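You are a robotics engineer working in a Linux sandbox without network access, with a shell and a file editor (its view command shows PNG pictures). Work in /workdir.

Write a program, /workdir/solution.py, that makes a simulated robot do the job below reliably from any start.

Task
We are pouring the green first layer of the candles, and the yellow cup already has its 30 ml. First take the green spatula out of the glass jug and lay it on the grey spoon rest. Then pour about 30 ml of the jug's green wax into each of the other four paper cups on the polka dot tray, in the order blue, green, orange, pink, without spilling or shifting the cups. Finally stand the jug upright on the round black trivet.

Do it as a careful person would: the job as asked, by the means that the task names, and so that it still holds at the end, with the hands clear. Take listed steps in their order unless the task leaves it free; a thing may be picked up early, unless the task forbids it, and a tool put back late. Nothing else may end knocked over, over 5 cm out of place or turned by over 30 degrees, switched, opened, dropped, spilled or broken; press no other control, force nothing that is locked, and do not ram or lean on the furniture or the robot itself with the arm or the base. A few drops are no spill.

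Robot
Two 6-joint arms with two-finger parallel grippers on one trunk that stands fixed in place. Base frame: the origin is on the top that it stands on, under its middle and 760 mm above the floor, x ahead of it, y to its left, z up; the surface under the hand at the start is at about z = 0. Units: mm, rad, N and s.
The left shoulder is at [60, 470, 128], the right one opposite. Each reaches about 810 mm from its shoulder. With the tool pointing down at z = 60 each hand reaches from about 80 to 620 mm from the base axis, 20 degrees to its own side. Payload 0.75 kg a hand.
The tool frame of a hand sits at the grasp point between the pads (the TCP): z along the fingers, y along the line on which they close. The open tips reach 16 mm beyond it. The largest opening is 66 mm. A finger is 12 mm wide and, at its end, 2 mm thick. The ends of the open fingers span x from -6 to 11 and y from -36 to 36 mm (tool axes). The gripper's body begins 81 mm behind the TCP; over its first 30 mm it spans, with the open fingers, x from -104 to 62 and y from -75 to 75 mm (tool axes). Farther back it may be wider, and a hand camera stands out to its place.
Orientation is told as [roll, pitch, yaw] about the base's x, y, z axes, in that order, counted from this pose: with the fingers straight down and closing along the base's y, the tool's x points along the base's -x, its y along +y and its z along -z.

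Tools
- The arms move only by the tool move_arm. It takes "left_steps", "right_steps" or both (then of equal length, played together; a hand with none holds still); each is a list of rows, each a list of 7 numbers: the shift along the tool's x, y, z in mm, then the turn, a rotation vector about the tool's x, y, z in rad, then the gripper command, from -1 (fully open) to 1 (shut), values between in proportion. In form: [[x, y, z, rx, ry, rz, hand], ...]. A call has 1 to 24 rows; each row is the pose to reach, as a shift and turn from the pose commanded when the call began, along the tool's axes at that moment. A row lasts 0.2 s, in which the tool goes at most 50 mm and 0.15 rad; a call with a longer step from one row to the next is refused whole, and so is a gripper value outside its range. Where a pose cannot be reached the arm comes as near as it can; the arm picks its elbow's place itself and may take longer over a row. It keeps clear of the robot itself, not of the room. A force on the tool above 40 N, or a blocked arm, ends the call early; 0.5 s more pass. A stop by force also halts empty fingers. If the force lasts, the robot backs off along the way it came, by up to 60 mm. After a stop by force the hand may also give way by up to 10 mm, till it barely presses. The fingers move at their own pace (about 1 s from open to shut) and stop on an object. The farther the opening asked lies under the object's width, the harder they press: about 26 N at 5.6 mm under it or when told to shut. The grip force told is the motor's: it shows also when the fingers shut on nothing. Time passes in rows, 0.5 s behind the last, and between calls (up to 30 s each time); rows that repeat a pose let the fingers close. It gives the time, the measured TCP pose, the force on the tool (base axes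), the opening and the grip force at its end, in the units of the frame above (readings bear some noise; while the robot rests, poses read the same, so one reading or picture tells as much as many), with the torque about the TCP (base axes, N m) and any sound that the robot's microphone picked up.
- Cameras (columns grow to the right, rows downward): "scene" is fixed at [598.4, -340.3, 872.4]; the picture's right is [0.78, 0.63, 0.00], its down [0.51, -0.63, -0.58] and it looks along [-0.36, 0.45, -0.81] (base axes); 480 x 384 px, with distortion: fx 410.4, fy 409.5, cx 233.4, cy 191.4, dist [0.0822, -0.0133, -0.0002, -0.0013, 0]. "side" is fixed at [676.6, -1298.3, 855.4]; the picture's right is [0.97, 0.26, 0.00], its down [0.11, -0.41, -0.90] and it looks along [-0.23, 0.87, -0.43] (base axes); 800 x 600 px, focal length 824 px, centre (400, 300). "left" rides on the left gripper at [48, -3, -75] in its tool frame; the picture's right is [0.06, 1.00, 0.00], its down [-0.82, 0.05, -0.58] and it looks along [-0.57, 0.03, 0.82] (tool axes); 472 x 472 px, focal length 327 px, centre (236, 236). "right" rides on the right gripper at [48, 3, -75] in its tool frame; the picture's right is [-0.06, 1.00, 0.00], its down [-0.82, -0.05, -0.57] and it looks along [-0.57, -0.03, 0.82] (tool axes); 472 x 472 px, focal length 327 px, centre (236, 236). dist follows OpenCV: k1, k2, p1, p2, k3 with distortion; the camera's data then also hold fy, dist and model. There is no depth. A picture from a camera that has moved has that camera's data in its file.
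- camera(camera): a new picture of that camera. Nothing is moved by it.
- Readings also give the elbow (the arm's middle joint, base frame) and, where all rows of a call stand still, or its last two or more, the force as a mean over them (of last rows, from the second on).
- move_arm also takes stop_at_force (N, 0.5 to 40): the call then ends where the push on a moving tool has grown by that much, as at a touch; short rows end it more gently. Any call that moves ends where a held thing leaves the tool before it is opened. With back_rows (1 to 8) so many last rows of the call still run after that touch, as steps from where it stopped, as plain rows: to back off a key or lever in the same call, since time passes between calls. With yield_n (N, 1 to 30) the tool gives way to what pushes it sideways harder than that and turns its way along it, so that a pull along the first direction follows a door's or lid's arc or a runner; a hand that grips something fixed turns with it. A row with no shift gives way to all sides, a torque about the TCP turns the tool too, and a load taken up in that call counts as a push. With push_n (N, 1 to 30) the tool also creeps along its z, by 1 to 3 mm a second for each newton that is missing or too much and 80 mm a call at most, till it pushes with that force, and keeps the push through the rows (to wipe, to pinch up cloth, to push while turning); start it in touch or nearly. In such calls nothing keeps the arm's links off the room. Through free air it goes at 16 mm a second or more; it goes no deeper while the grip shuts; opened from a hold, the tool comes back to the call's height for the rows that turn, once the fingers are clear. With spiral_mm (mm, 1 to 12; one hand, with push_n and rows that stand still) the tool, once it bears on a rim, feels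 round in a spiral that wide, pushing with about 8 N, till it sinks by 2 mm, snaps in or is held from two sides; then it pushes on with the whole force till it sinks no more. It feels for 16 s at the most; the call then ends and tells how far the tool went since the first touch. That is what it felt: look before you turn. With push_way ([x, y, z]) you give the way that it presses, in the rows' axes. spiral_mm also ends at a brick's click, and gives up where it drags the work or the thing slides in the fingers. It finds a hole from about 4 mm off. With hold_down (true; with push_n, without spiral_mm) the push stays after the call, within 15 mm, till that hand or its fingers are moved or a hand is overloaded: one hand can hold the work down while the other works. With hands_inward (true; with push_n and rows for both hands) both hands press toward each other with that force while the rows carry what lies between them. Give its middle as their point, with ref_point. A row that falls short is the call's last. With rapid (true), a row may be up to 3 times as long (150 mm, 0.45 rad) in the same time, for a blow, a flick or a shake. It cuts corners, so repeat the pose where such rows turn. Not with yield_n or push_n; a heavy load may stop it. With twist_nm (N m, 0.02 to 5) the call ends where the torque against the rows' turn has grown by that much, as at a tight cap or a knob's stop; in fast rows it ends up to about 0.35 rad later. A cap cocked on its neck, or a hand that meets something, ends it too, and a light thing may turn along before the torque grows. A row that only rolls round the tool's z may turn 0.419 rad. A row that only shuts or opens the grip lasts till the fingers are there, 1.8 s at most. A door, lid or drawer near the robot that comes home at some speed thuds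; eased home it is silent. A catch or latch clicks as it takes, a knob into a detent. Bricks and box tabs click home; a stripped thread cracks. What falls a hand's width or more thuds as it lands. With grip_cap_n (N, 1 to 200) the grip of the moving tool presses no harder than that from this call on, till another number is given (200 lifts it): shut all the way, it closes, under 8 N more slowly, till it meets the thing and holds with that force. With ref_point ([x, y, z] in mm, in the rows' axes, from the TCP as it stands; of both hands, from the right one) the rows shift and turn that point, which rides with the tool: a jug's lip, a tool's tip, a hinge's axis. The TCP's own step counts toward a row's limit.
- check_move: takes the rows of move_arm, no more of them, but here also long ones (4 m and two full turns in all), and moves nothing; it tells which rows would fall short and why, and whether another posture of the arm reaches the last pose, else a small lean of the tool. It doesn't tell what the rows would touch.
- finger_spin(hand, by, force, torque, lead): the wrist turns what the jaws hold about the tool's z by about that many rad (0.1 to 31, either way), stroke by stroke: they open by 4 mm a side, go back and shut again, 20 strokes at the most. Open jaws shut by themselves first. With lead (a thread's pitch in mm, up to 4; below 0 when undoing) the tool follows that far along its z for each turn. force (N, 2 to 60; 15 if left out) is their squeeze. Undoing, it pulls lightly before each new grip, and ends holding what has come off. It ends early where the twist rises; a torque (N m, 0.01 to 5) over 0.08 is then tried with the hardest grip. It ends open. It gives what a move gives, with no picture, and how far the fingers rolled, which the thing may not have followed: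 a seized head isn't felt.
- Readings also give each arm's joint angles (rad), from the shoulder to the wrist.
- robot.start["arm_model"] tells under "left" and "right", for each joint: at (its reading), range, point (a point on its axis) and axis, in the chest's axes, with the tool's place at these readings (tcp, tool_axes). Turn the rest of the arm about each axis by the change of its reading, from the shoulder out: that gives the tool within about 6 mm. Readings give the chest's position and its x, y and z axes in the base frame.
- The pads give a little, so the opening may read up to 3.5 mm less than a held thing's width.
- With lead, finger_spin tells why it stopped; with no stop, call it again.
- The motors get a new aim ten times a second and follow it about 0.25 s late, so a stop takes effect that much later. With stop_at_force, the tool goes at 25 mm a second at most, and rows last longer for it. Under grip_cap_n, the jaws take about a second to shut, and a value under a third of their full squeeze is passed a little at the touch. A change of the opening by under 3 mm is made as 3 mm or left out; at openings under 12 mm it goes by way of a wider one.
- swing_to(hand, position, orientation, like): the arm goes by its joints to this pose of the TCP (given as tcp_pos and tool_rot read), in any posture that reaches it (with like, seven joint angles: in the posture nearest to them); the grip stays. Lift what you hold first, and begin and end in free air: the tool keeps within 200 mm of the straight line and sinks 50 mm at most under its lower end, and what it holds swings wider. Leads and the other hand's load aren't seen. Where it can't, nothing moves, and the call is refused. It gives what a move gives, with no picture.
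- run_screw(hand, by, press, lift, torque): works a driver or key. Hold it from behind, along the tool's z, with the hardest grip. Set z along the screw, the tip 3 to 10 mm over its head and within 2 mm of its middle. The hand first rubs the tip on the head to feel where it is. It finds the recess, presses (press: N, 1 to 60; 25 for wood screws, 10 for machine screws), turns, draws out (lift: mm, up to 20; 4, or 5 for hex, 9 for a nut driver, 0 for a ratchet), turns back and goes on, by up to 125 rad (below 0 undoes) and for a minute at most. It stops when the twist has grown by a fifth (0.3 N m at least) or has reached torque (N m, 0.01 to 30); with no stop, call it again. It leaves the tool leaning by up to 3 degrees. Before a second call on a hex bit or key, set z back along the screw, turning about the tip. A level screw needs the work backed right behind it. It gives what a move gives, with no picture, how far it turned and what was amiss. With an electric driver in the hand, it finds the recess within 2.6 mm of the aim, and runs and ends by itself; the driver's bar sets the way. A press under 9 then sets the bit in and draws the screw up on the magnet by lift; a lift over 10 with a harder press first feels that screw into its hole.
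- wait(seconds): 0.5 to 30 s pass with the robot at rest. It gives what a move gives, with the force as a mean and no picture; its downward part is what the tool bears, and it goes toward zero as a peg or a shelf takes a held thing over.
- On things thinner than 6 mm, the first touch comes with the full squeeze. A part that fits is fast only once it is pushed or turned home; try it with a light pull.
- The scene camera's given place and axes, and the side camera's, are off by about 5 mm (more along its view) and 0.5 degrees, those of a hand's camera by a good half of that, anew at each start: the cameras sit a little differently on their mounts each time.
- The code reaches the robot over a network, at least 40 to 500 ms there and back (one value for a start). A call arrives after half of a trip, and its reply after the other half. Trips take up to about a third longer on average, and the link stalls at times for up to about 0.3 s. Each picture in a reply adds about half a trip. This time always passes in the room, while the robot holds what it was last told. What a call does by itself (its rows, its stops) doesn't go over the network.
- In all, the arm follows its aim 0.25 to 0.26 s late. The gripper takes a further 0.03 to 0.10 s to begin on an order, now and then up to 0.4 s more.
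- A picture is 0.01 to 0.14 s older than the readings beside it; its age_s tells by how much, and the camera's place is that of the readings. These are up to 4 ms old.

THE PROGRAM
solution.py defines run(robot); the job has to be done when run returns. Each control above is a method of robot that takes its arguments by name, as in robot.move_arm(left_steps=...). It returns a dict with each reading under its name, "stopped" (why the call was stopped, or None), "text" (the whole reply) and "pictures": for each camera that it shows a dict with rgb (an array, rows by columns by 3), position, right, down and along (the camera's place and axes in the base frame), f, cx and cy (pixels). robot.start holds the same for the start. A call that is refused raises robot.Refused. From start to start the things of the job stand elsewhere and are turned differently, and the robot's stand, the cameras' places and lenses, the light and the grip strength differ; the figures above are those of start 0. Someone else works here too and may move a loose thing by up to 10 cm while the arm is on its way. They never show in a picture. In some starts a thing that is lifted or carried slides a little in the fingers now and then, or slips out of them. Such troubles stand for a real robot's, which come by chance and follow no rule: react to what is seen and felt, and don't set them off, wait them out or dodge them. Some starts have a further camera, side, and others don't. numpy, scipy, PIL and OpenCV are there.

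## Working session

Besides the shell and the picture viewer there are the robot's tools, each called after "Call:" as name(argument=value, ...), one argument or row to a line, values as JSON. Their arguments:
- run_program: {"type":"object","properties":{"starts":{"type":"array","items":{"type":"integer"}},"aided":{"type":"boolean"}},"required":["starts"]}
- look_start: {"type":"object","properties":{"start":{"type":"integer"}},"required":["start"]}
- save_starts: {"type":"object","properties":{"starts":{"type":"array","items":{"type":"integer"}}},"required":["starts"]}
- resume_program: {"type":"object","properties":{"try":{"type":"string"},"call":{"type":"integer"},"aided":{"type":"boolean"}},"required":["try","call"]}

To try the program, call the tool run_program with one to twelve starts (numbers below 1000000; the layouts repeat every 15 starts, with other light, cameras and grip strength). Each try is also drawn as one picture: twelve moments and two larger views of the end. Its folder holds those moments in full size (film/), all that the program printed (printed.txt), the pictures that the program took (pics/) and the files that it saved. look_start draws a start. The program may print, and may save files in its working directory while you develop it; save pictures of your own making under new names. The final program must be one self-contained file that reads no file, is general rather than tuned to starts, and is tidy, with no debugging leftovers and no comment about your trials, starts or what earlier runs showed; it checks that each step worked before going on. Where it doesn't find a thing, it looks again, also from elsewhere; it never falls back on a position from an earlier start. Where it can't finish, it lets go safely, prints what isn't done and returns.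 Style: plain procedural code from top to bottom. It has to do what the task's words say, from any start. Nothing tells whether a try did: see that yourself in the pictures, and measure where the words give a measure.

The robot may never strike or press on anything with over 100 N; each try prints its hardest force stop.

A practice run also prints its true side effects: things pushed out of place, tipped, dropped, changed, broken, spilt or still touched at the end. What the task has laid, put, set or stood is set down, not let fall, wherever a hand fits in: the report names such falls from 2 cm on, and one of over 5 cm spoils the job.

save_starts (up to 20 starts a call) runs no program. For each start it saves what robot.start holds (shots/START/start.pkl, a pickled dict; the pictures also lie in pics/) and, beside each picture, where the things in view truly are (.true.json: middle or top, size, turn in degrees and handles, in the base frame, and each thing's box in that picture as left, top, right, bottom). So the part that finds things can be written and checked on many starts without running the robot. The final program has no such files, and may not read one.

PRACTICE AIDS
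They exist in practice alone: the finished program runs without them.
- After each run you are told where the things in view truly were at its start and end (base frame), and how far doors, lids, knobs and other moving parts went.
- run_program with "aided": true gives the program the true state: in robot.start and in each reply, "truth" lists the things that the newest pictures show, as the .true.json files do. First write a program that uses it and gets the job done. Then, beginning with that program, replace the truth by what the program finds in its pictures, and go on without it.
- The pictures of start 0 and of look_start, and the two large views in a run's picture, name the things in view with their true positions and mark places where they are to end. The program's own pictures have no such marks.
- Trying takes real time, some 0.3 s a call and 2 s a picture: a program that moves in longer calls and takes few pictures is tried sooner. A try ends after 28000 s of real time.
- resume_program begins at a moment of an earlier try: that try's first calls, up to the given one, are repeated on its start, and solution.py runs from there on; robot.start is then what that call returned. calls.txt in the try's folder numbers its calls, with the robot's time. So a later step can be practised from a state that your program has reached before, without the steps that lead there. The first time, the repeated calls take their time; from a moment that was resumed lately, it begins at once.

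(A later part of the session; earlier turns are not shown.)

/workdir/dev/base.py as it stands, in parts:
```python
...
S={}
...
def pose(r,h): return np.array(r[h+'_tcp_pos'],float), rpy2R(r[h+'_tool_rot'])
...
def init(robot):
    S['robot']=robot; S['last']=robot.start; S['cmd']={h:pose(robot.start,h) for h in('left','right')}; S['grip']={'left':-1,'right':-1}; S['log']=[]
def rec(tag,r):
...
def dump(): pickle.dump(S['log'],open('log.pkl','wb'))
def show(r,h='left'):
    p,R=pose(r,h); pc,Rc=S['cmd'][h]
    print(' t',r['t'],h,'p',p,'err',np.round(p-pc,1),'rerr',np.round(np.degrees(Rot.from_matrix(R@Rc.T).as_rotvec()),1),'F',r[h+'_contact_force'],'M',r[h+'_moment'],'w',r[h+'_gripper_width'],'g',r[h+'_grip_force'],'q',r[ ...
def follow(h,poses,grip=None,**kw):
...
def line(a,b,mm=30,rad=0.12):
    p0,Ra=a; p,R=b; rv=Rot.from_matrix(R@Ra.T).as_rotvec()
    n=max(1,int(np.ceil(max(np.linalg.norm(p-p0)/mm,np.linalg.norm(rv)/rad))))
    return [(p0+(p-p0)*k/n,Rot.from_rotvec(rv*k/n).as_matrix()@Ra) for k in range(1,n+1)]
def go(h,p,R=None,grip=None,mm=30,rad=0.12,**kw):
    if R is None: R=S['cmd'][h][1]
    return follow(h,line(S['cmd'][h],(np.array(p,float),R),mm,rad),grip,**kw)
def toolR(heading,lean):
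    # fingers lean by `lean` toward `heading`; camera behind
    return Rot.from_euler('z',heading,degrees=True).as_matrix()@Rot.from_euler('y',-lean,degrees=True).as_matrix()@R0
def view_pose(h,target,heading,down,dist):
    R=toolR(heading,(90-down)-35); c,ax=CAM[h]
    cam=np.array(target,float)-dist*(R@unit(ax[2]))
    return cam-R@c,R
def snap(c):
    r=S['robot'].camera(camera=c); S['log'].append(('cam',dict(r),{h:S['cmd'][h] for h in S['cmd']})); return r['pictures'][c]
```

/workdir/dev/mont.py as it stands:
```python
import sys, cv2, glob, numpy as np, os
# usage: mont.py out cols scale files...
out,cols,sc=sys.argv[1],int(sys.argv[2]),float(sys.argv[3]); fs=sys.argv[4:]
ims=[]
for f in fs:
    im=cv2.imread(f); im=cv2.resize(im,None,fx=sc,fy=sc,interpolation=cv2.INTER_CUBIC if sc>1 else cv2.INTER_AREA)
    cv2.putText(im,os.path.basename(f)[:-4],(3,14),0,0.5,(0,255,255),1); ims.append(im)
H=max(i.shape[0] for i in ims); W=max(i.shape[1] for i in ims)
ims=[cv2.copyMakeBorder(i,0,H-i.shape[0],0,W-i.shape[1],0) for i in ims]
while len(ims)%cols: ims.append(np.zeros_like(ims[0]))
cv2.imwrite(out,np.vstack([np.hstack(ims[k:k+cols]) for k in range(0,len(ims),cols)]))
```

View /workdir/view/a.png

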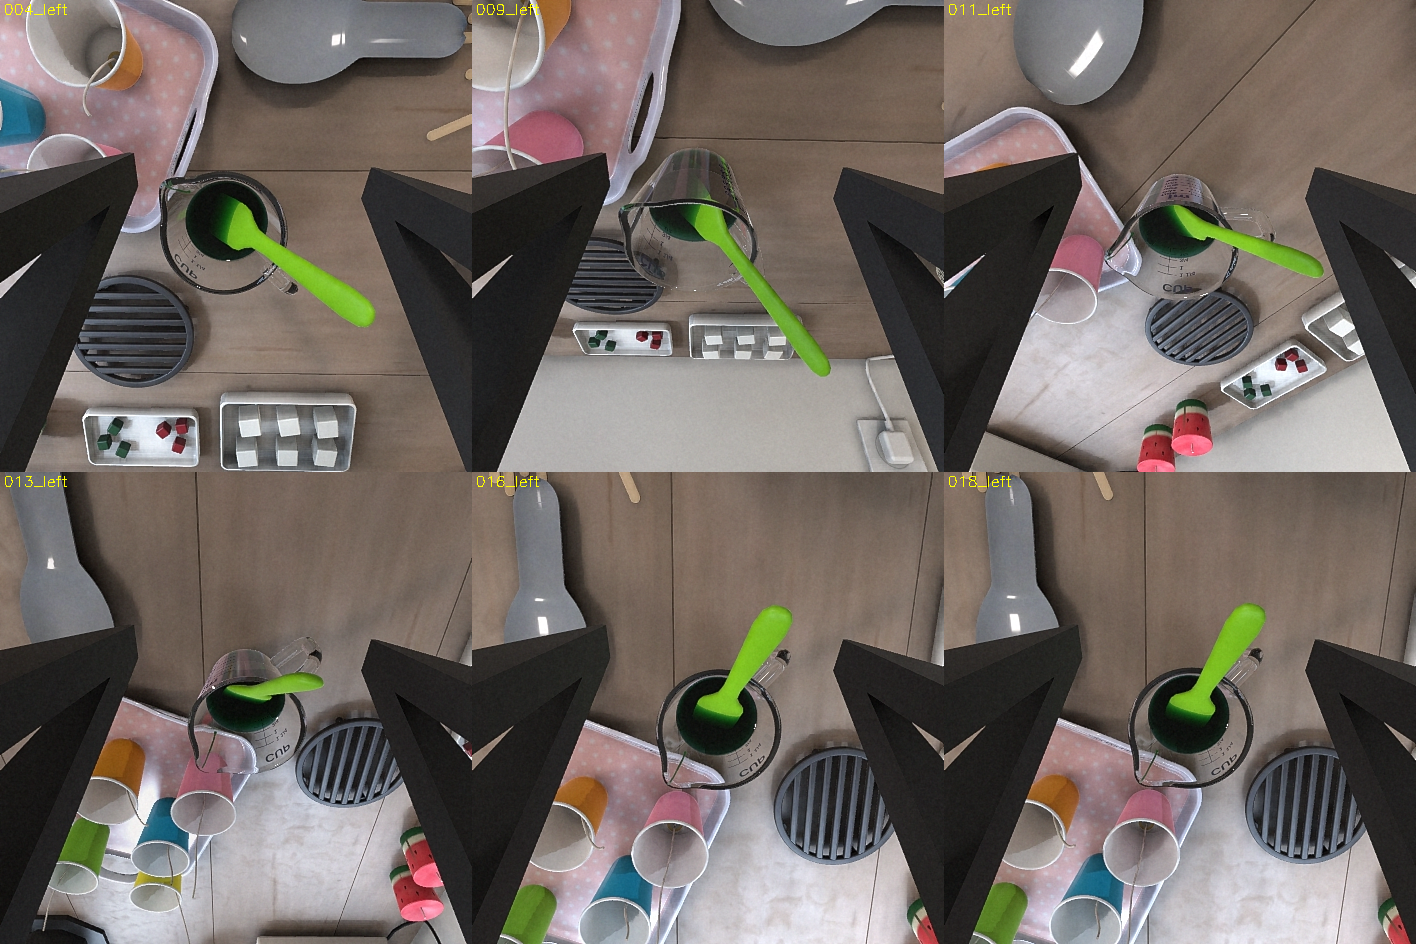

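```bash
cd /workdir; cat >> dev/base.py <<'E'
JI=[0,1,3,4,5,6]
def setup_model(start):
    S['model']={}
    for h in('left','right'):
        m=start['arm_model'][h]; c=np.array(start['chest position'],float)
        ax=np.array(m['axis'])[JI]; ax/=np.linalg.norm(ax,axis=1)[:,None]
        u,_,vt=np.linalg.svd(np.array(m['tool_axes']).T)
        S['model'][h]=dict(at=np.array(m['at'])[JI],rng=np.array(m['range'])[JI],pt=np.array(m['point'])[JI]+c,ax=ax,tcp=np.array(m['tcp'])+c,R=u@vt)
def rotm(a,t):
    K=np.array([[0,-a[2],a[1]],[a[2],0,-a[0]],[-a[1],a[0],0]]); return np.eye(3)+np.sin(t)*K+(1-np.cos(t))*K@K
def fk(h,q):
    m=S['model'][h]; R=np.eye(3); t=np.zeros(3); P=[];A=[]
    for i in range(6):
        P.append(R@m['pt'][i]+t); A.append(R@m['ax'][i])
        Ri=rotm(m['ax'][i],q[i]-m['at'][i]); t=t+R@(m['pt'][i]-Ri@m['pt'][i]); R=R@Ri
    return R@m['tcp']+t,R@m['R'],np.array(P),np.array(A)
def ik(h,p,R,q0,it=40):
    q=np.array(q0,float)
    for k in range(it):
        pf,Rf,P,A=fk(h,q); e=np.r_[(p-pf)/200,cv2.Rodrigues(R@Rf.T)[0].ravel()]
        if np.abs(e).max()<1e-4: return q
        J=np.vstack([np.cross(A,pf-P).T/200,A.T]); d=J.T@np.linalg.solve(J@J.T+1e-4*np.eye(6),e)
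        q+=d*min(1,0.4/np.abs(d).max())
    return None
def margin(h,q):
    if q is None: return -9
    r=S['model'][h]['rng']; return min((q-r[:,0]).min(),(r[:,1]-q).min())
def joints(r,h): return np.array(r[h+'_joint angles'])[JI]
def path_margin(h,poses,q):
    mm=9
    for p,R in poses:
        q=ik(h,p,R,q); mm=min(mm,margin(h,q))
        if q is None: break
    return mm,q
E
sed -i "s/S\['log'\]=\[\]$/S['log']=[]; setup_model(robot.start)/" dev/base.py
cat > dev/t1.py <<'E'
exec(open('dev/base.py').read())
st=pickle.load(open('shots/0/start.pkl','rb')); setup_model(st)
L=pickle.load(open('runs/002_start0/log.pkl','rb'))
for tag,r,c in L:
    if tag=='move':
        for h in('left','right'):
            p,R,P,A=fk(h,joints(r,h)); pr,Rr=pose(r,h)
            print(h,np.round(p-pr,1),np.round(np.degrees(Rot.from_matrix(R@Rr.T).as_rotvec()),2))
    else:
        pic=r['pictures']['left']; pr,Rr=pose(last,'left')
        print('  cam',np.round(Rr.T@(pic['position']-pr),1),np.round(Rr.T@pic['right'],3),np.round(Rr.T@pic['down'],3),np.round(Rr.T@pic['along'],3))
    if tag=='move': last=r
for i in range(6):
    st=pickle.load(open(f'shots/{i}/start.pkl','rb'))
    for h in('left','right'):
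        pic=st['pictures'][h]; pr,Rr=pose(st,h)
        print(i,h,np.round(Rr.T@(pic['position']-pr),1),np.round(Rr.T@pic['right'],3),np.round(Rr.T@pic['along'],3),pic['f'],pic['cx'],pic['rgb'].shape,pic.get('dist'))
E
python3 dev/t1.py
```

```text
left [-0.  -0.3 -0.1] [-0.03  0.04  0.02]
right [ 0.4 -0.4  0. ] [ 0.04 -0.07 -0.13]
left [-0.1  0.3  0.3] [ 0.02  0.06 -0.07]
right [ 0.4 -0.2  0.2] [ 0.   -0.02 -0.01]
  cam [ 47.9  -2.8 -75.6] [0.058 0.998 0.001] [-0.817  0.048 -0.574] [-0.574  0.033  0.819]
left [0.1 0.1 0.4] [0.02 0.01 0.08]
right [ 0.5 -0.1  0.2] [ 0.   -0.14 -0.01]
  cam [ 47.8  -3.4 -75.2] [ 0.06   0.998 -0.001] [-0.817  0.049 -0.574] [-0.573  0.035  0.818]
left [ 0.  -0.2  0.4] [-0.04 -0.01  0.02]
right [ 0.4 -0.2  0. ] [-0.03 -0.09 -0.01]
  cam [ 48.2  -2.8 -75.2] [0.059 0.998 0.   ] [-0.815  0.048 -0.577] [-0.576  0.034  0.817]
left [-0.   0.  -0.3] [ 0.07  0.08 -0.05]
right [ 0.2 -0.2 -0.1] [-0.1  -0.   -0.01]
  cam [ 47.3  -1.6 -75.3] [0.057 0.998 0.001] [-0.819  0.047 -0.572] [-0.571  0.032  0.82 ]
left [-0.1  0.1  0.2] [ 0.02  0.01 -0.  ]
right [-0.1 -0.5 -0.1] [-0.1  -0.   -0.01]
  cam [ 47.   -2.8 -75.4] [ 0.058  0.998 -0.001] [-0.817  0.047 -0.575] [-0.574  0.034  0.818]
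left [0.1 0.3 0.2] [ 0.06 -0.05 -0.05]
right [ 0.  -0.3 -0.1] [-0.1  -0.   -0.01]
  cam [ 47.2  -3.4 -75.6] [ 0.06   0.998 -0.002] [-0.817  0.048 -0.574] [-0.573  0.036  0.819]
left [-0.5 -0.5  0.4] [-0.03 -0.03 -0.07]
right [ 0.  -0.3 -0.1] [-0.1  -0.   -0.01]
  cam [ 47.4  -3.1 -75.3] [ 0.06   0.998 -0.002] [-0.817  0.048 -0.575] [-0.574  0.035  0.818]
0 left [ 47.9  -3.1 -75. ] [0.06  0.998 0.   ] [-0.575  0.035  0.818] 326.6 236.0 (472, 472, 3) None
0 right [ 47.4   3.9 -74.6] [-0.06   0.998 -0.   ] [-0.574 -0.034  0.818] 326.6 236.0 (472, 472, 3) None
1 left [ 47.9  -2.5 -75.4] [0.062 0.998 0.001] [-0.574  0.035  0.818] 326.6 236.0 (472, 472, 3) None
1 right [ 46.7   2.9 -74.6] [-0.058  0.998  0.002] [-0.575 -0.035  0.818] 326.6 236.0 (472, 472, 3) None
2 left [ 47.6  -3.4 -75. ] [ 0.06   0.998 -0.   ] [-0.574  0.035  0.818] 326.6 236.0 (472, 472, 3) None
2 right [ 48.3   4.5 -74.3] [-0.059  0.998  0.001] [-0.573 -0.035  0.819] 326.6 236.0 (472, 472, 3) None
3 left [ 46.8  -2.3 -74.6] [ 0.062  0.998 -0.001] [-0.574  0.037  0.818] 326.6 236.0 (472, 472, 3) None
3 right [ 47.5   1.7 -74.8] [-0.059  0.998 -0.   ] [-0.574 -0.033  0.818] 326.6 236.0 (472, 472, 3) None
4 left [ 47.4  -3.3 -75.4] [ 0.057  0.998 -0.002] [-0.574  0.035  0.818] 326.6 236.0 (472, 472, 3) None
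4 right [ 48.5   3.8 -74.3] [-0.063  0.998 -0.002] [-0.573 -0.035  0.818] 326.6 236.0 (472, 472, 3) None
5 left [ 47.3  -3.1 -75.3] [ 0.059  0.998 -0.001] [-0.574  0.034  0.818] 326.6 236.0 (472, 472, 3) None
5 right [ 48.4   2.1 -74.3] [-0.061  0.998 -0.   ] [-0.574 -0.035  0.818] 326.6 236.0 (472, 472, 3) None
```

```bash
cd /workdir; cat > dev/e2.py <<'E'
def try_go(h,p,R,via=None,**kw):
    q=joints(S['last'],h); poses=line(S['cmd'][h],(np.array(p,float),R),35,0.13)
    m,_=path_margin(h,poses,q)
    if m<0.03: print('skip',h,np.round(p),round(m,2)); return None
    r=follow(h,poses+[poses[-1]]*2,**kw); show(r,h); return r
def run(robot):
    init(robot)
    go('right',[280,-330,300])
    Hd=np.array([478,205,60.])
    for tgt,hd,down,dist in [(Hd,-42,45,260),(Hd,-42,25,200),(Hd,-42,12,190),(Hd,-60,25,200)]:
        p,R=view_pose('left',tgt,hd,down,dist)
        if try_go('left',p,R): snap('left')
    go('left',[340,300,230],toolR(-60,10))
    rng=np.random.default_rng(1)
    T=np.array([310,-20,60.])
    n=0
    while n<14:
        p,R=view_pose('left',T+rng.normal(0,25,3)*[1,1,0],rng.uniform(-150,0),rng.uniform(25,70),rng.uniform(280,420))
        if p[2]<215 or p[2]>340: continue
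        if path_margin('left',line(S['cmd']['left'],(p,R)),joints(S['last'],'left'))[0]<0.05: continue
        try_go('left',p,R); snap('left'); n+=1
    go('left',[300,200,250],toolR(-60,10))
    go('left',[250,120,270],toolR(0,0))
    p,R=view_pose('right',[250,120,300],90,10,230)
    try_go('right',p,R); snap('right'); snap('side')
    go('left',[250,120,270],toolR(-90,0)); snap('right')
    go('left',[250,120,270],toolR(0,0),grip=1); snap('right'); snap('left')
    go('left',[280,330,270],toolR(0,0),grip=-1)
    n=0
    while n<14:
        p,R=view_pose('right',T+rng.normal(0,25,3)*[1,1,0],rng.uniform(0,150),rng.uniform(25,70),rng.uniform(250,400))
        if p[2]<200 or p[2]>340: continue
        if path_margin('right',line(S['cmd']['right'],(p,R)),joints(S['last'],'right'))[0]<0.05: continue
        try_go('right',p,R); snap('right'); n+=1
    dump()
E
cat dev/base.py dev/e2.py > solution.py
```

```text
(no output)
```

Call:
run_program(
  starts=[0,3,7],
  aided=true,
)

```text
start 0: the program ran to its end; ended at 92 s after 77 calls; force stops 1, the hardest at 40 N; side effects: none; picture: runs/003_start0/film.png
truly, at the start (base frame, mm): silicone spatula middle [447.0, 195.0, 94.0], turned 73.0 degrees; spoon rest middle [260.0, 270.0, 15.0], turned -90.0 degrees; glass measuring jug middle [448.0, 171.0, 49.0], turned -132.0 degrees; wicked paper cup middle [333.0, -59.0, 44.0], turned 35.0 degrees; wicked paper cup middle [208.0, -102.0, 44.0], turned -13.0 degrees; wicked paper cup middle [282.0, 46.0, 44.0], turned 80.0 degrees; wicked paper cup middle [391.0, 28.0, 44.0], turned 20.0 degrees; trivet top [580.0, 40.0, 18.0], turned -90.0 degrees; candle wick middle [348.0, -32.0, 80.0]; candle wick middle [347.0, -146.0, 82.0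]; candle wick middle [189.0, -125.0, 68.0]; candle wick middle [385.0, -8.0, 77.0]; candle wick middle [310.0, 57.0, 76.0]; wicked paper cup middle [317.0, -149.0, 44.0], turned -65.0 degrees; polka dot tray middle [303.0, -29.0, 20.0], turned -112.0 degrees; craft stick middle [262.0, 419.0, 1.0], turned -88.0 degrees
truly, at the end (base frame, mm): silicone spatula middle [447.0, 195.0, 94.0], turned 73.0 degrees; spoon rest middle [260.0, 270.0, 15.0], turned -90.0 degrees; glass measuring jug middle [448.0, 171.0, 49.0], turned -132.0 degrees; wicked paper cup middle [333.0, -59.0, 44.0], turned 35.0 degrees; wicked paper cup middle [208.0, -102.0, 44.0], turned -13.0 degrees; wicked paper cup middle [282.0, 46.0, 44.0], turned 80.0 degrees; wicked paper cup middle [391.0, 28.0, 44.0], turned 20.0 degrees; trivet top [580.0, 40.0, 18.0], turned -90.0 degrees; candle wick middle [189.0, -125.0, 68.0]; candle wick middle [348.0, -32.0, 80.0]; candle wick middle [347.0, -146.0, 82.0]; wicked paper cup middle [317.0, -149.0, 44.0], turned -65.0 degrees; candle wick middle [310.0, 57.0, 76.0]; polka dot tray middle [303.0, -29.0, 20.0], turned -112.0 degrees; candle wick middle [385.0, -8.0, 77.0]; craft stick middle [262.0, 419.0, 1.0], turned -88.0 degrees
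0.7 -3.1] F [4.1, 11.5, 5.6] M [-0.24, 0.14, -0.05] w 66.0 g 0.1 q [1.333, -0.342, 0.0, 1.969, -0.147, 1.321, 0.585] None []
 t 66.5 right p [ 392.7 -224.2  297.4] err [  1.9 -20.3   4.1] rerr [-1.   0.8 -3.4] F [-17.1, -10.4, -14.2] M [0.21, -0.35, -0.07] w 66.0 g 0.1 q [0.614, 0.243, 0.0, 1.018, 0.049, 1.89, -1.3] None []
 t 68.2 right p [ 420.1 -240.4  272.7] err [  5.3 -21.5   6.8] rerr [-1.   0.5 -3.3] F [3.3, 2.4, 7.4] M [-0.19, 0.27, 0.06] w 66.0 g 0.0 q [0.473, 0.281, 0.0, 1.059, 0.211, 1.834, -1.62] None []
 t 71.5 right p [ 160.2 -160.   265.5] err [10.6 -7.   2. ] rerr [-1.9  0.5 -3.2] F [-1.7, -8.0, -9.9] M [0.32, -0.2, 0.05] w 66.0 g 0.1 q [1.328, -0.204, 0.0, 1.681, -0.113, 1.52, 0.569] None []
 t 73.5 right p [257.7 -86.1 236. ] err [ 13.  -13.4   1.5] rerr [-1.4  0.5 -3.3] F [-9.1, -16.2, -9.8] M [0.3, -0.22, -0.06] w 66.0 g 0.0 q [1.098, 0.262, 0.0, 1.197, -0.007, 1.689, 0.211] None []
 t 75.4 right p [ 296.6 -106.9  252.6] err [ 10.5 -14.2   3.7] rerr [-1.4  0.9 -3.1] F [-14.7, -21.4, -13.0] M [0.37, -0.19, 0.0] w 66.0 g 0.2 q [1.016, 0.504, 0.0, 0.785, -0.059, 2.114, -0.248] None []
 t 77.9 right p [ 454.7 -136.9  234.3] err [ 11.1 -23.7   3.1] rerr [-1.4  0.6 -3.4] F [-13.1, -9.8, -6.5] M [0.21, -0.33, -0.07] w 66.0 g 0.1 q [0.695, 0.761, 0.0, 0.361, 0.017, 2.039, -1.349] None []
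 t 79.8 right p [ 365.8 -168.7  281.4] err [ 17.2 -15.   -6.4] rerr [-2.5  1.5 -3. ] F [16.5, 15.6, 12.7] M [-0.14, 0.01, 0.0] w 66.0 g 0.0 q [0.761, 0.312, 0.0, 0.97, 0.037, 1.895, -1.246] None []
 t 83.5 right p [244.8 -60.4 232.7] err [ 16.9 -12.8   3.3] rerr [-1.8  0.6 -3.4] F [-6.8, -16.9, -6.5] M [-0.37, 0.04, 0.04] w 66.0 g 0.1 q [1.084, 0.494, 0.0, 0.869, 0.157, 1.976, 0.777] None []
 t 85.3 right p [255.4 -74.3 252.8] err [18.2 -7.4 -9.1] rerr [-2.9  1.4 -3.1] F [11.0, 21.6, 11.4] M [-0.28, 0.24, 0.05] w 66.0 g 0.1 q [1.122, 0.337, 0.0, 1.028, -0.021, 1.817, 0.929] None []
 t 86.6 right p [189.7 -91.3 213.3] err [34.2  0.9  7.2] rerr [-4.1  4.5 -6. ] F [4.9, 16.6, 6.8] M [-0.32, 0.18, -0.04] w 66.0 g 0.0 q [1.337, 0.079, 0.0, 1.539, -0.194, 1.445, 1.016] None []
 t 89.6 right p [ 305.8 -172.6  226.3] err [ 26.  -14.5   9.7] rerr [-2.4  4.  -5.8] F [-10.6, -11.8, -8.1] M [0.2, -0.31, -0.06] w 66.0 g 0.1 q [0.855, 0.119, 0.0, 1.429, 0.047, 1.639, -0.51] None []
 t 92.1 right p [183.6 -91.4 224.8] err [ 71.2 -21.1  17.2] rerr [-4.3  6.8  8.9] F [-1.7, -14.9, -8.8] M [0.38, 0.0, 0.08] w 66.0 g 0.1 q [1.337, 0.082, 0.0, 1.492, -0.166, 1.503, 0.972] None []

start 3: the program ran to its end; ended at 112 s after 77 calls; force stops 0; side effects: none; picture: runs/003_start3/film.png
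truly, at the start (base frame, mm): silicone spatula middle [447.0, 195.0, 94.0], turned 73.0 degrees; spoon rest middle [260.0, 270.0, 15.0], turned -90.0 degrees; glass measuring jug middle [448.0, 171.0, 49.0], turned -132.0 degrees; wicked paper cup middle [333.0, -59.0, 44.0], turned 35.0 degrees; wicked paper cup middle [246.0, -58.0, 44.0], turned -50.0 degrees; wicked paper cup middle [285.0, 64.0, 44.0], turned -12.0 degrees; wicked paper cup middle [391.0, 28.0, 44.0], turned 20.0 degrees; trivet top [580.0, 40.0, 18.0], turned -90.0 degrees; candle wick middle [348.0, -32.0, 80.0]; candle wick middle [218.0, -66.0, 68.0]; candle wick middle [347.0, -146.0, 82.0]; candle wick middle [295.0, 36.0, 76.0]; candle wick middle [385.0, -8.0, 77.0]; wicked paper cup middle [317.0, -149.0, 44.0], turned -65.0 degrees; polka dot tray middle [303.0, -29.0, 20.0], turned -112.0 degrees; craft stick middle [332.0, 415.0, 1.0], turned -66.0 degrees
truly, at the end (base frame, mm): silicone spatula middle [447.0, 195.0, 94.0], turned 73.0 degrees; spoon rest middle [260.0, 270.0, 15.0], turned -90.0 degrees; glass measuring jug middle [448.0, 171.0, 49.0], turned -132.0 degrees; wicked paper cup middle [333.0, -59.0, 44.0], turned 35.0 degrees; wicked paper cup middle [246.0, -58.0, 44.0], turned -50.0 degrees; wicked paper cup middle [285.0, 64.0, 44.0], turned -12.0 degrees; wicked paper cup middle [391.0, 28.0, 44.0], turned 20.0 degrees; trivet top [580.0, 40.0, 18.0], turned -90.0 degrees; candle wick middle [218.0, -66.0, 68.0]; candle wick middle [295.0, 36.0, 76.0]; candle wick middle [348.0, -32.0, 80.0]; candle wick middle [347.0, -146.0, 82.0]; wicked paper cup middle [317.0, -149.0, 44.0], turned -65.0 degrees; polka dot tray middle [303.0, -29.0, 20.0], turned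 -112.0 degrees; candle wick middle [385.0, -8.0, 77.0]; craft stick middle [262.0, 419.0, 1.0], turned -88.0 degrees
. ] err [ 8.3  9.2 -2. ] rerr [-1.   0.2  0.4] F [4.1, 11.3, 5.1] M [-0.31, 0.17, -0.05] w 66.0 g 0.1 q [1.337, -0.321, 0.0, 1.981, -0.14, 1.258, 0.532] None []
 t 82.6 right p [ 396.7 -193.3  294.9] err [ 5.9 10.6  1.6] rerr [0.3 0.6 0.7] F [-17.9, -13.1, -14.2] M [0.28, -0.2, 0.0] w 66.0 g 0.1 q [0.66, 0.321, 0.0, 0.909, 0.065, 1.902, -1.318] None []
 t 84.8 right p [ 423.6 -208.5  269.8] err [ 8.8 10.4  3.9] rerr [0.1 0.1 0.5] F [4.4, 2.7, 6.5] M [-0.18, 0.1, 0.01] w 66.0 g 0.1 q [0.527, 0.356, 0.0, 0.956, 0.227, 1.847, -1.625] None []
 t 88.2 right p [ 160.3 -143.8  260.1] err [10.7  9.2 -3.4] rerr [-0.9  0.4  1.9] F [4.1, 10.9, 4.2] M [0.15, 0.07, 0.05] w 66.0 g 0.0 q [1.33, -0.171, 0.0, 1.667, -0.096, 1.473, 0.487] None []
 t 90.6 right p [250.8 -64.8 236.3] err [6.1 7.9 1.8] rerr [-0.   0.2  1.7] F [-9.5, -17.4, -9.7] M [0.24, -0.21, -0.06] w 66.0 g 0.0 q [1.131, 0.305, 0.0, 1.131, 0.0, 1.688, 0.157] None []
 t 92.9 right p [292.4 -81.9 251.1] err [ 6.3 10.8  2.2] rerr [0.3 0.2 1.6] F [-14.1, -24.8, -14.3] M [0.35, -0.12, 0.04] w 66.0 g 0.1 q [1.056, 0.581, 0.0, 0.653, -0.066, 2.136, -0.295] None []
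 t 95.3 right p [406.3 -93.1 238.1] err [-37.3  20.1   6.9] rerr [ -4.5  -0.4 -11.9] F [-6.7, -6.1, -1.6] M [0.17, -0.3, -0.09] w 66.0 g 0.1 q [0.84, 0.817, 0.0, 0.241, -0.033, 2.129, -1.082] None []
 t 97.7 right p [ 310.9 -106.4  282.5] err [-37.7  47.3  -5.3] rerr [ -5.5  -0.1 -11.8] F [13.6, 21.5, 11.5] M [-0.01, -0.11, -0.02] w 66.0 g 0.0 q [0.97, 0.391, 0.0, 0.841, -0.009, 1.963, -0.899] None []
 t 101.0 right p [235.  -22.7 243.9] err [ 7.1 24.9 14.5] rerr [-0.  -1.9 13.6] F [-8.7, -21.7, -11.2] M [0.2, -0.14, 0.01] w 66.0 g 0.0 q [1.164, 0.73, 0.0, 0.401, 0.101, 2.189, 0.564] None []
 t 103.1 right p [248.5 -35.1 261.4] err [11.3 31.8 -0.5] rerr [-1.5 -0.5 13.9] F [10.6, 22.4, 11.3] M [-0.24, 0.18, 0.03] w 66.0 g 0.1 q [1.178, 0.466, 0.0, 0.792, -0.04, 1.88, 0.682] None []
 t 104.9 right p [192.  -70.2 219.9] err [36.5 22.  13.8] rerr [-3.1  2.3 11.3] F [5.2, 17.1, 6.1] M [-0.25, 0.15, -0.01] w 66.0 g 0.2 q [1.335, 0.089, 0.0, 1.508, -0.18, 1.377, 0.719] None []
 t 108.3 right p [ 323.9 -114.   238.5] err [44.1 44.1 21.9] rerr [-1.5  1.6 11.5] F [-8.5, -10.9, -6.9] M [0.09, 0.04, -0.02] w 66.0 g 0.0 q [0.922, 0.312, 0.0, 1.115, 0.028, 1.726, -0.742] None []
 t 111.0 right p [188.  -69.3 223.3] err [75.6  1.  15.7] rerr [-5.8  4.9 27.8] F [4.6, 17.6, 5.7] M [-0.27, 0.18, -0.01] w 66.0 g 0.0 q [1.335, 0.12, 0.0, 1.449, -0.155, 1.45, 0.639] None []

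start 7: the program ran to its end; ended at 102 s after 77 calls; force stops 1, the hardest at 40 N; side effects: none; picture: runs/003_start7/film.png
truly, at the start (base frame, mm): silicone spatula middle [447.0, 195.0, 94.0], turned 73.0 degrees; spoon rest middle [260.0, 270.0, 15.0], turned -90.0 degrees; glass measuring jug middle [448.0, 171.0, 49.0], turned -132.0 degrees; wicked paper cup middle [333.0, -59.0, 44.0], turned 35.0 degrees; wicked paper cup middle [209.0, -100.0, 44.0], turned -94.0 degrees; wicked paper cup middle [284.0, 50.0, 44.0], turned 82.0 degrees; wicked paper cup middle [391.0, 28.0, 44.0], turned 20.0 degrees; trivet top [580.0, 40.0, 18.0], turned -90.0 degrees; candle wick middle [348.0, -32.0, 80.0]; candle wick middle [385.0, -8.0, 77.0]; candle wick middle [311.0, 62.0, 76.0]; candle wick middle [347.0, -146.0, 82.0]; candle wick middle [183.0, -85.0, 68.0]; wicked paper cup middle [317.0, -149.0, 44.0], turned -65.0 degrees; polka dot tray middle [303.0, -29.0, 20.0], turned -112.0 degrees; craft stick middle [262.0, 419.0, 1.0], turned -88.0 degrees
truly, at the end (base frame, mm): silicone spatula middle [447.0, 195.0, 94.0], turned 73.0 degrees; spoon rest middle [260.0, 270.0, 15.0], turned -90.0 degrees; glass measuring jug middle [448.0, 171.0, 49.0], turned -132.0 degrees; wicked paper cup middle [333.0, -59.0, 44.0], turned 35.0 degrees; wicked paper cup middle [209.0, -100.0, 44.0], turned -94.0 degrees; wicked paper cup middle [284.0, 50.0, 44.0], turned 82.0 degrees; wicked paper cup middle [391.0, 28.0, 44.0], turned 20.0 degrees; trivet top [580.0, 40.0, 18.0], turned -90.0 degrees; candle wick middle [183.0, -85.0, 68.0]; candle wick middle [348.0, -32.0, 80.0]; candle wick middle [311.0, 62.0, 76.0];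 candle wick middle [347.0, -146.0, 82.0]; wicked paper cup middle [317.0, -149.0, 44.0], turned -65.0 degrees; candle wick middle [385.0, -8.0, 77.0]; polka dot tray middle [303.0, -29.0, 20.0], turned -112.0 degrees; craft stick middle [262.0, 419.0, 1.0], turned -88.0 degrees
 12.3 -0.6] rerr [-0.8  0.4  0.9] F [3.7, 13.1, 6.9] M [-0.32, 0.16, -0.06] w 65.9 g 0.0 q [1.335, -0.312, 0.0, 1.969, -0.134, 1.258, 0.522] None []
 t 75.5 right p [ 399.1 -192.2  294.4] err [ 8.3 11.7  1.1] rerr [0.2 0.5 0.7] F [-18.4, -13.9, -16.2] M [0.27, -0.22, 0.03] w 65.9 g 0.1 q [0.66, 0.335, 0.0, 0.89, 0.063, 1.909, -1.321] None []
 t 77.4 right p [ 423.4 -205.2  272.3] err [ 8.6 13.7  6.4] rerr [ 0.5 -0.1  1. ] F [3.9, 3.0, 8.9] M [-0.32, 0.2, -0.01] w 65.9 g 0.1 q [0.532, 0.363, 0.0, 0.939, 0.23, 1.852, -1.627] None []
 t 80.9 right p [ 157.9 -141.2  259.3] err [ 8.3 11.8 -4.2] rerr [-0.9  0.4  1.5] F [3.3, 6.2, -0.8] M [0.31, 0.02, 0.06] w 65.9 g 0.1 q [1.339, -0.164, 0.0, 1.663, -0.099, 1.473, 0.504] None []
 t 83.0 right p [249.9 -63.6 236.9] err [5.2 9.1 2.4] rerr [-0.1  0.2  1.2] F [-10.0, -19.1, -11.6] M [0.28, -0.23, -0.08] w 65.9 g 0.1 q [1.134, 0.311, 0.0, 1.122, -0.002, 1.693, 0.171] None []
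 t 85.1 right p [291.8 -80.4 252.1] err [ 5.7 12.3  3.2] rerr [0.2 0.3 1. ] F [-15.3, -24.9, -16.0] M [0.33, -0.1, 0.0] w 65.9 g 0.0 q [1.058, 0.595, 0.0, 0.625, -0.063, 2.154, -0.283] None []
 t 87.2 right p [407.9 -93.5 237.6] err [-35.7  19.7   6.4] rerr [ -4.   -0.4 -11.2] F [-6.9, -7.0, -2.0] M [0.01, -0.14, -0.08] w 65.9 g 0.0 q [0.833, 0.806, 0.0, 0.262, -0.024, 2.114, -1.094] None []
 t 89.3 right p [ 313.5 -108.2  282.9] err [-35.1  45.5  -4.9] rerr [ -5.2   0.4 -11. ] F [16.8, 22.1, 12.9] M [-0.13, -0.06, -0.01] w 65.9 g 0.1 q [0.96, 0.391, 0.0, 0.84, -0.002, 1.963, -0.922] None []
 t 92.5 right p [233.5 -20.2 242.2] err [ 5.6 27.4 12.8] rerr [-0.1 -1.7 10.8] F [-9.6, -23.3, -11.0] M [0.28, -0.21, -0.01] w 65.9 g 0.1 q [1.164, 0.733, 0.0, 0.403, 0.113, 2.182, 0.618] None []
 t 94.6 right p [245.9 -32.9 259.6] err [ 8.7 34.  -2.3] rerr [-1.6 -0.3 11.1] F [12.3, 28.2, 13.3] M [-0.27, 0.22, 0.12] w 65.9 g 0.0 q [1.183, 0.475, 0.0, 0.787, -0.037, 1.883, 0.735] None []
 t 96.2 right p [192.4 -61.9 223.2] err [36.9 30.3 17.1] rerr [-3.5  3.1  7.5] F [4.6, 18.9, 7.2] M [-0.33, 0.2, -0.02] w 65.9 g 0.0 q [1.339, 0.133, 0.0, 1.438, -0.18, 1.428, 0.78] None []
 t 99.3 right p [ 322.4 -115.6  240.5] err [42.6 42.5 23.9] rerr [-2.   2.9  7.8] F [-13.2, -16.1, -11.1] M [0.24, -0.31, -0.06] w 65.9 g 0.1 q [0.916, 0.319, 0.0, 1.098, 0.038, 1.756, -0.681] None []
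 t 101.9 right p [187.5 -61.6 226.7] err [75.1  8.7 19.1] rerr [-6.1  6.1 24.2] F [5.3, 19.9, 7.7] M [-0.34, 0.12, -0.04] w 65.9 g 0.1 q [1.339, 0.164, 0.0, 1.377, -0.15, 1.503, 0.698] None []
```

```bash
cd /workdir; cat > dev/t2.py <<'E'
import sys
exec(open('dev/base.py').read())
L=pickle.load(open(sys.argv[1]+'/log.pkl','rb'))
std=('t:','left_','right_','chest','left joints allow','right joints allow')
prev=None
for i,(tag,r,c) in enumerate(L):
    if tag!='move': continue
    h='left' if prev is None or np.abs(c['left'][0]-prev['left'][0]).sum()+np.abs(c['left'][1]-prev['left'][1]).sum()>0 else 'right'; prev=c
    p,R=pose(r,h)
    print(i+1,r['t'],h[0],np.round(p).astype(int),np.round(p-c[h][0],1),np.round(np.degrees(Rot.from_matrix(R@c[h][1].T).as_rotvec()),1),np.round(r[h+'_contact_force']).astype(int),np.round(joints(r,h),2),[l[:170] for l in r['text'].split('\n') if not l.startswith(std)])
E
python3 dev/t2.py runs/003_start0
```

```text
1 2.4 l [284 212 292] [0.  0.  0.1] [0. 0. 0.] [ 0  1 -1] [ 0.86 -0.03  1.4   0.    1.79  0.85] []
2 4.6 l [382 280 184] [-2.  -3.2  5.6] [-0.2 -0.4  0.3] [ 0 -1  7] [ 0.51 -0.06  1.8   0.04  1.23 -0.23] []
4 6.3 l [402 269 106] [ 1.3 -1.9  1.5] [-0.1  0.6 -0.1] [ 5 -4  3] [ 0.46 -0.06  2.16  0.26  0.56 -0.46] []
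6 8.0 l [403 267  86] [ 0.9 -2.6  8.2] [-1.  -0.3 -0.1] [0 0 5] [ 0.43 -0.06  2.36  1.16  0.24 -1.37] []
8 9.7 l [421 291 107] [-3.2 -0.9  2.5] [-0.4 -0.1 -0.1] [-10   2  -2] [ 0.28  0.01  2.07  0.55  0.74 -1.12] []
10 11.6 l [344 302 220] [ 3.7  2.2 -9.9] [-0.   1.   0.3] [ 1 -1 -7] [ 0.47 -0.18  1.81  0.1   1.39 -0.58] []
11 13.8 l [189 108 221] [65.9 87.8  5.3] [  0.8   1.3 -15.7] [-2 12 -6] [ 1.33 -0.02  1.64 -0.21  1.38  0.95] ["left hand out of reach, approached as far as the arm can: row 8 (row 8: the arm would meet the robot's body; short by 12.0 mm and 0.035 rad)"]
13 17.3 l [453 205 297] [102.4  13.4  -0.4] [  0.6   1.5 -14.1] [-13   8 -10] [ 0.53  0.64  0.36  0.17  2.17 -1.5 ] ['left hand out of reach, approached as far as the arm can: row 14 (row 14: joint 5 at its end (1 is at the shoulder); short by 5.0 mm and 0.017 rad)']
15 19.1 l [428 219 223] [106.7  20.3  -9.4] [  1.3   2.8 -14.1] [19 -8  6] [ 0.43  0.35  1.16  0.39  1.73 -1.66] []
17 22.4 l [234 200 308] [95.5 66.4 -4.5] [  1.8   2.1 -14.5] [ 2  0 -7] [ 1.   -0.09  1.41  0.    1.83  0.16] []
19 24.8 l [324 216 280] [95.7 48.5  1.5] [  0.9   1.4 -14.3] [-9  7 -7] [ 0.72 -0.    1.4   0.09  1.69 -0.8 ] []
21 27.1 l [171 207 227] [93.4 85.1  1.1] [  1.5   1.4 -14.5] [  4 -10   6] [ 1.28 -0.44  2.04 -0.16  1.24  0.5 ] []
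23 29.3 l [255  94 294] [66.1 58.4  3. ] [  0.7   0.7 -14.8] [-10  18 -12] [1.06 0.43 0.75 0.09 2.13 0.48] []
25 31.0 l [286  99 262] [68.9 50.  -1.3] [  1.3   1.7 -14.4] [-1  0  0] [1.02 0.43 0.86 0.01 2.02 0.04] []
27 34.2 l [384 113 248] [72.5 28.5 -0.6] [  1.2   1.5 -14.5] [-13  13  -7] [ 0.86  0.55  0.7  -0.08  1.94 -1.39] []
29 35.9 l [466 161 213] [89.1 10.3 -2.1] [  0.8   1.4 -14.4] [-22  13 -10] [ 0.57  0.72  0.54  0.23  1.97 -1.79] []
31 39.4 l [216 138 260] [78.7 69.6 -3.2] [  1.6   1.7 -14.5] [ 4 -9  2] [1.13 0.05 1.41 0.01 1.72 0.15] []
33 42.1 l [430 142 223] [83.3 21.4 -1.2] [  1.    1.4 -14.4] [-14  10  -6] [ 0.69  0.52  0.83  0.09  1.79 -1.26] []
35 43.5 l [471 153 226] [ 23.  -35.2  -9.4] [ 7.9 -4.  11.3] [-9  5 -2] [ 0.59  0.83  0.27  0.2   2.09 -1.54] ['left hand out of reach, approached as far as the arm can: row 3 (row 3: the arm is stretched; short by 16.0 mm and 0.105 rad)']
37 46.2 l [352  67 238] [ 35.9 -61.3 -29.5] [ 7.5 -4.  11. ] [-13  21 -12] [ 0.99  0.68  0.52 -0.14  2.03 -0.39] []
39 47.9 l [323 133 220] [ 23.2 -67.3 -30.3] [ 9.2 -3.1 10.1] [  8 -14   5] [ 0.97  0.19  1.36 -0.14  1.53  0.09] []
40 50.2 l [291  49 236] [ 40.6 -71.  -33.7] [ 7.6 -4.3 10.6] [-10  21 -10] [ 1.12  0.56  0.72 -0.13  1.95  1.26] []
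41 54.0 r [260 -37 322] [ 13.6 -18.   -0.1] [-1.8  0.7 -4.2] [ -7 -34  -8] [ 1.   -0.02  1.46  0.4   1.05 -0.58] []
44 55.5 l [304  61 239] [ 54.2 -58.9 -30.7] [  3.7 -10.9 100.6] [  7 -13   8] [ 1.09  0.57  0.7  -0.14  1.98  1.23] ['stops so far: 1, the hardest at 40 N', 'stopped in row 2 (left hand): the force on the tool passed its limit at 40 N (the readings are from after the stop) (hand on the other arm); the commanded pose is now the']
46 57.1 l [251 118 265] [ 1.1 -2.  -4.6] [0.9 0.2 0.3] [  8 -15   7] [ 1.08  0.17  1.24 -0.    1.76  1.08] ['stops so far: 1, the hardest at 40 N']
49 59.5 l [282 328 270] [ 1.7 -1.7 -0.3] [-0.5  0.2  0. ] [ 9 -6  6] [ 0.56 -0.31  1.76  0.01  1.7   0.56] ['stops so far: 1, the hardest at 40 N']
50 61.9 r [ 240 -124  222] [  7.9 -19.2  10.8] [-0.4 -0.1 -3.8] [2 2 6] [ 1.11 -0.    1.6  -0.04  1.38  0.22] ['stops so far: 1, the hardest at 40 N']
52 63.4 r [ 156 -191  220] [ 8.4 -3.   6.2] [-2.1  0.7 -3.1] [ 4 12  6] [ 1.33 -0.34  1.97 -0.15  1.32  0.58] ["right hand out of reach, approached as far as the arm can: row 4 (row 4: the arm would meet the robot's body; short by 9.0 mm and 0.017 rad)", 'stops so far: 1, the hardest at 40 N']
54 66.5 r [ 393 -224  297] [  1.9 -20.3   4.1] [-1.   0.8 -3.4] [-17 -10 -14] [ 0.61  0.24  1.02  0.05  1.89 -1.3 ] ['stops so far: 1, the hardest at 40 N']
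56 68.2 r [ 420 -240  273] [  5.3 -21.5   6.8] [-1.   0.5 -3.3] [3 2 7] [ 0.47  0.28  1.06  0.21  1.83 -1.62] ['stops so far: 1, the hardest at 40 N']
58 71.5 r [ 160 -160  266] [10.6 -7.   2. ] [-1.9  0.5 -3.2] [ -2  -8 -10] [ 1.33 -0.2   1.68 -0.11  1.52  0.57] ['stops so far: 1, the hardest at 40 N']
60 73.5 r [258 -86 236] [ 13.  -13.4   1.5] [-1.4  0.5 -3.3] [ -9 -16 -10] [ 1.1   0.26  1.2  -0.01  1.69  0.21] ['stops so far: 1, the hardest at 40 N']
62 75.4 r [ 297 -107  253] [ 10.5 -14.2   3.7] [-1.4  0.9 -3.1] [-15 -21 -13] [ 1.02  0.5   0.78 -0.06  2.11 -0.25] ['stops so far: 1, the hardest at 40 N']
64 77.9 r [ 455 -137  234] [ 11.1 -23.7   3.1] [-1.4  0.6 -3.4] [-13 -10  -6] [ 0.7   0.76  0.36  0.02  2.04 -1.35] ['stops so far: 1, the hardest at 40 N']
66 79.8 r [ 366 -169  281] [ 17.2 -15.   -6.4] [-2.5  1.5 -3. ] [16 16 13] [ 0.76  0.31  0.97  0.04  1.9  -1.25] ['stops so far: 1, the hardest at 40 N']
68 83.5 r [245 -60 233] [ 16.9 -12.8   3.3] [-1.8  0.6 -3.4] [ -7 -17  -6] [1.08 0.49 0.87 0.16 1.98 0.78] ['stops so far: 1, the hardest at 40 N']
70 85.3 r [255 -74 253] [18.2 -7.4 -9.1] [-2.9  1.4 -3.1] [11 22 11] [ 1.12  0.34  1.03 -0.02  1.82  0.93] ['stops so far: 1, the hardest at 40 N']
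72 86.6 r [190 -91 213] [34.2  0.9  7.2] [-4.1  4.5 -6. ] [ 5 17  7] [ 1.34  0.08  1.54 -0.19  1.44  1.02] ["right hand out of reach, approached as far as the arm can: row 3 (row 3: the arm would meet the robot's body; short by 25.0 mm and 0.087 rad)", 'stops so far: 1, the hardest at 40 N']
74 89.6 r [ 306 -173  226] [ 26.  -14.5   9.7] [-2.4  4.  -5.8] [-11 -12  -8] [ 0.86  0.12  1.43  0.05  1.64 -0.51] ['stops so far: 1, the hardest at 40 N']
76 92.1 r [184 -91 225] [ 71.2 -21.1  17.2] [-4.3  6.8  8.9] [ -2 -15  -9] [ 1.34  0.08  1.49 -0.17  1.5   0.97] ["right hand out of reach, approached as far as the arm can: row 9 (row 9: the arm would meet the robot's body; short by 20.0 mm and 0.14 rad)", 'stops so far: 1, the hardest at 40 N']
```

```bash
cd /workdir; ls runs/003_start0/pics/*.png | xargs -n1 basename | tr '\n' ' '; cd runs/003_start0/pics; python3 /workdir/dev/mont.py /workdir/view/a.png 2 1.5 $(ls 0*left.png | sed -n 2,5p)
```

```text
000_left.png 000_right.png 000_scene.png 000_side.png 003_left.png 006_left.png 008_left.png 010_left.png 014_left.png 017_left.png 019_left.png 022_left.png 024_left.png 026_left.png 029_left.png 031_left.png 033_left.png 036_left.png 038_left.png 041_left.png 043_left.png 045_left.png 051_right.png 052_side.png 054_right.png 056_right.png 057_left.png 061_right.png 063_right.png 066_right.png 068_right.png 071_right.png 073_right.png 075_right.png 078_right.png 080_right.png 083_right.png 085_right.png 087_right.png 090_right.png 092_right.png 
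```

View /workdir/view/a.png

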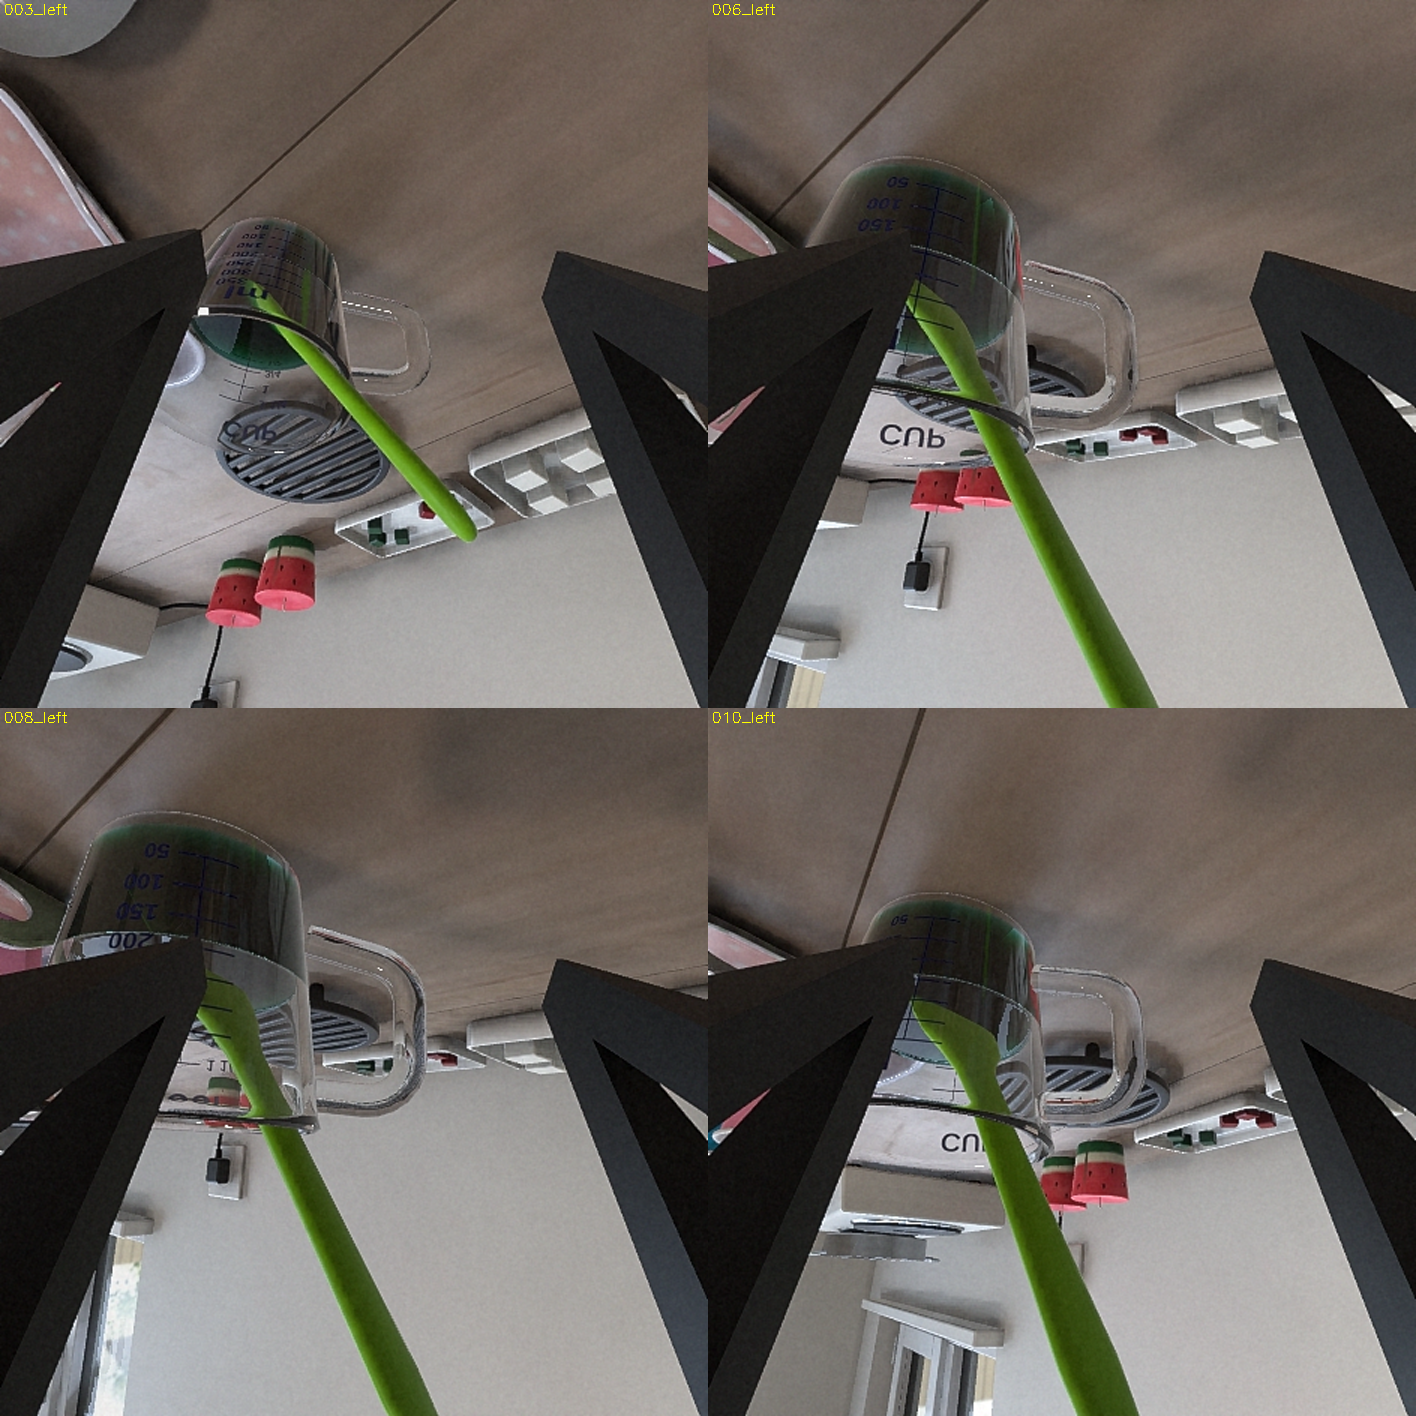

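```bash
cd /workdir; for s in 3 7; do ls runs/003_start$s/pics/*.png | xargs -n1 basename | sed -n 23,28p | tr '\n' ' '; done; cd runs; python3 /workdir/dev/mont.py /workdir/view/a.png 3 1 003_start0/pics/{051_right,054_right,056_right,057_left}.png $(ls 003_start3/pics/*right.png | sed -n 2,3p)
```

```text
053_right.png 054_side.png 056_right.png 059_right.png 060_left.png 064_right.png 051_right.png 052_side.png 054_right.png 057_right.png 058_left.png 061_right.png 
```

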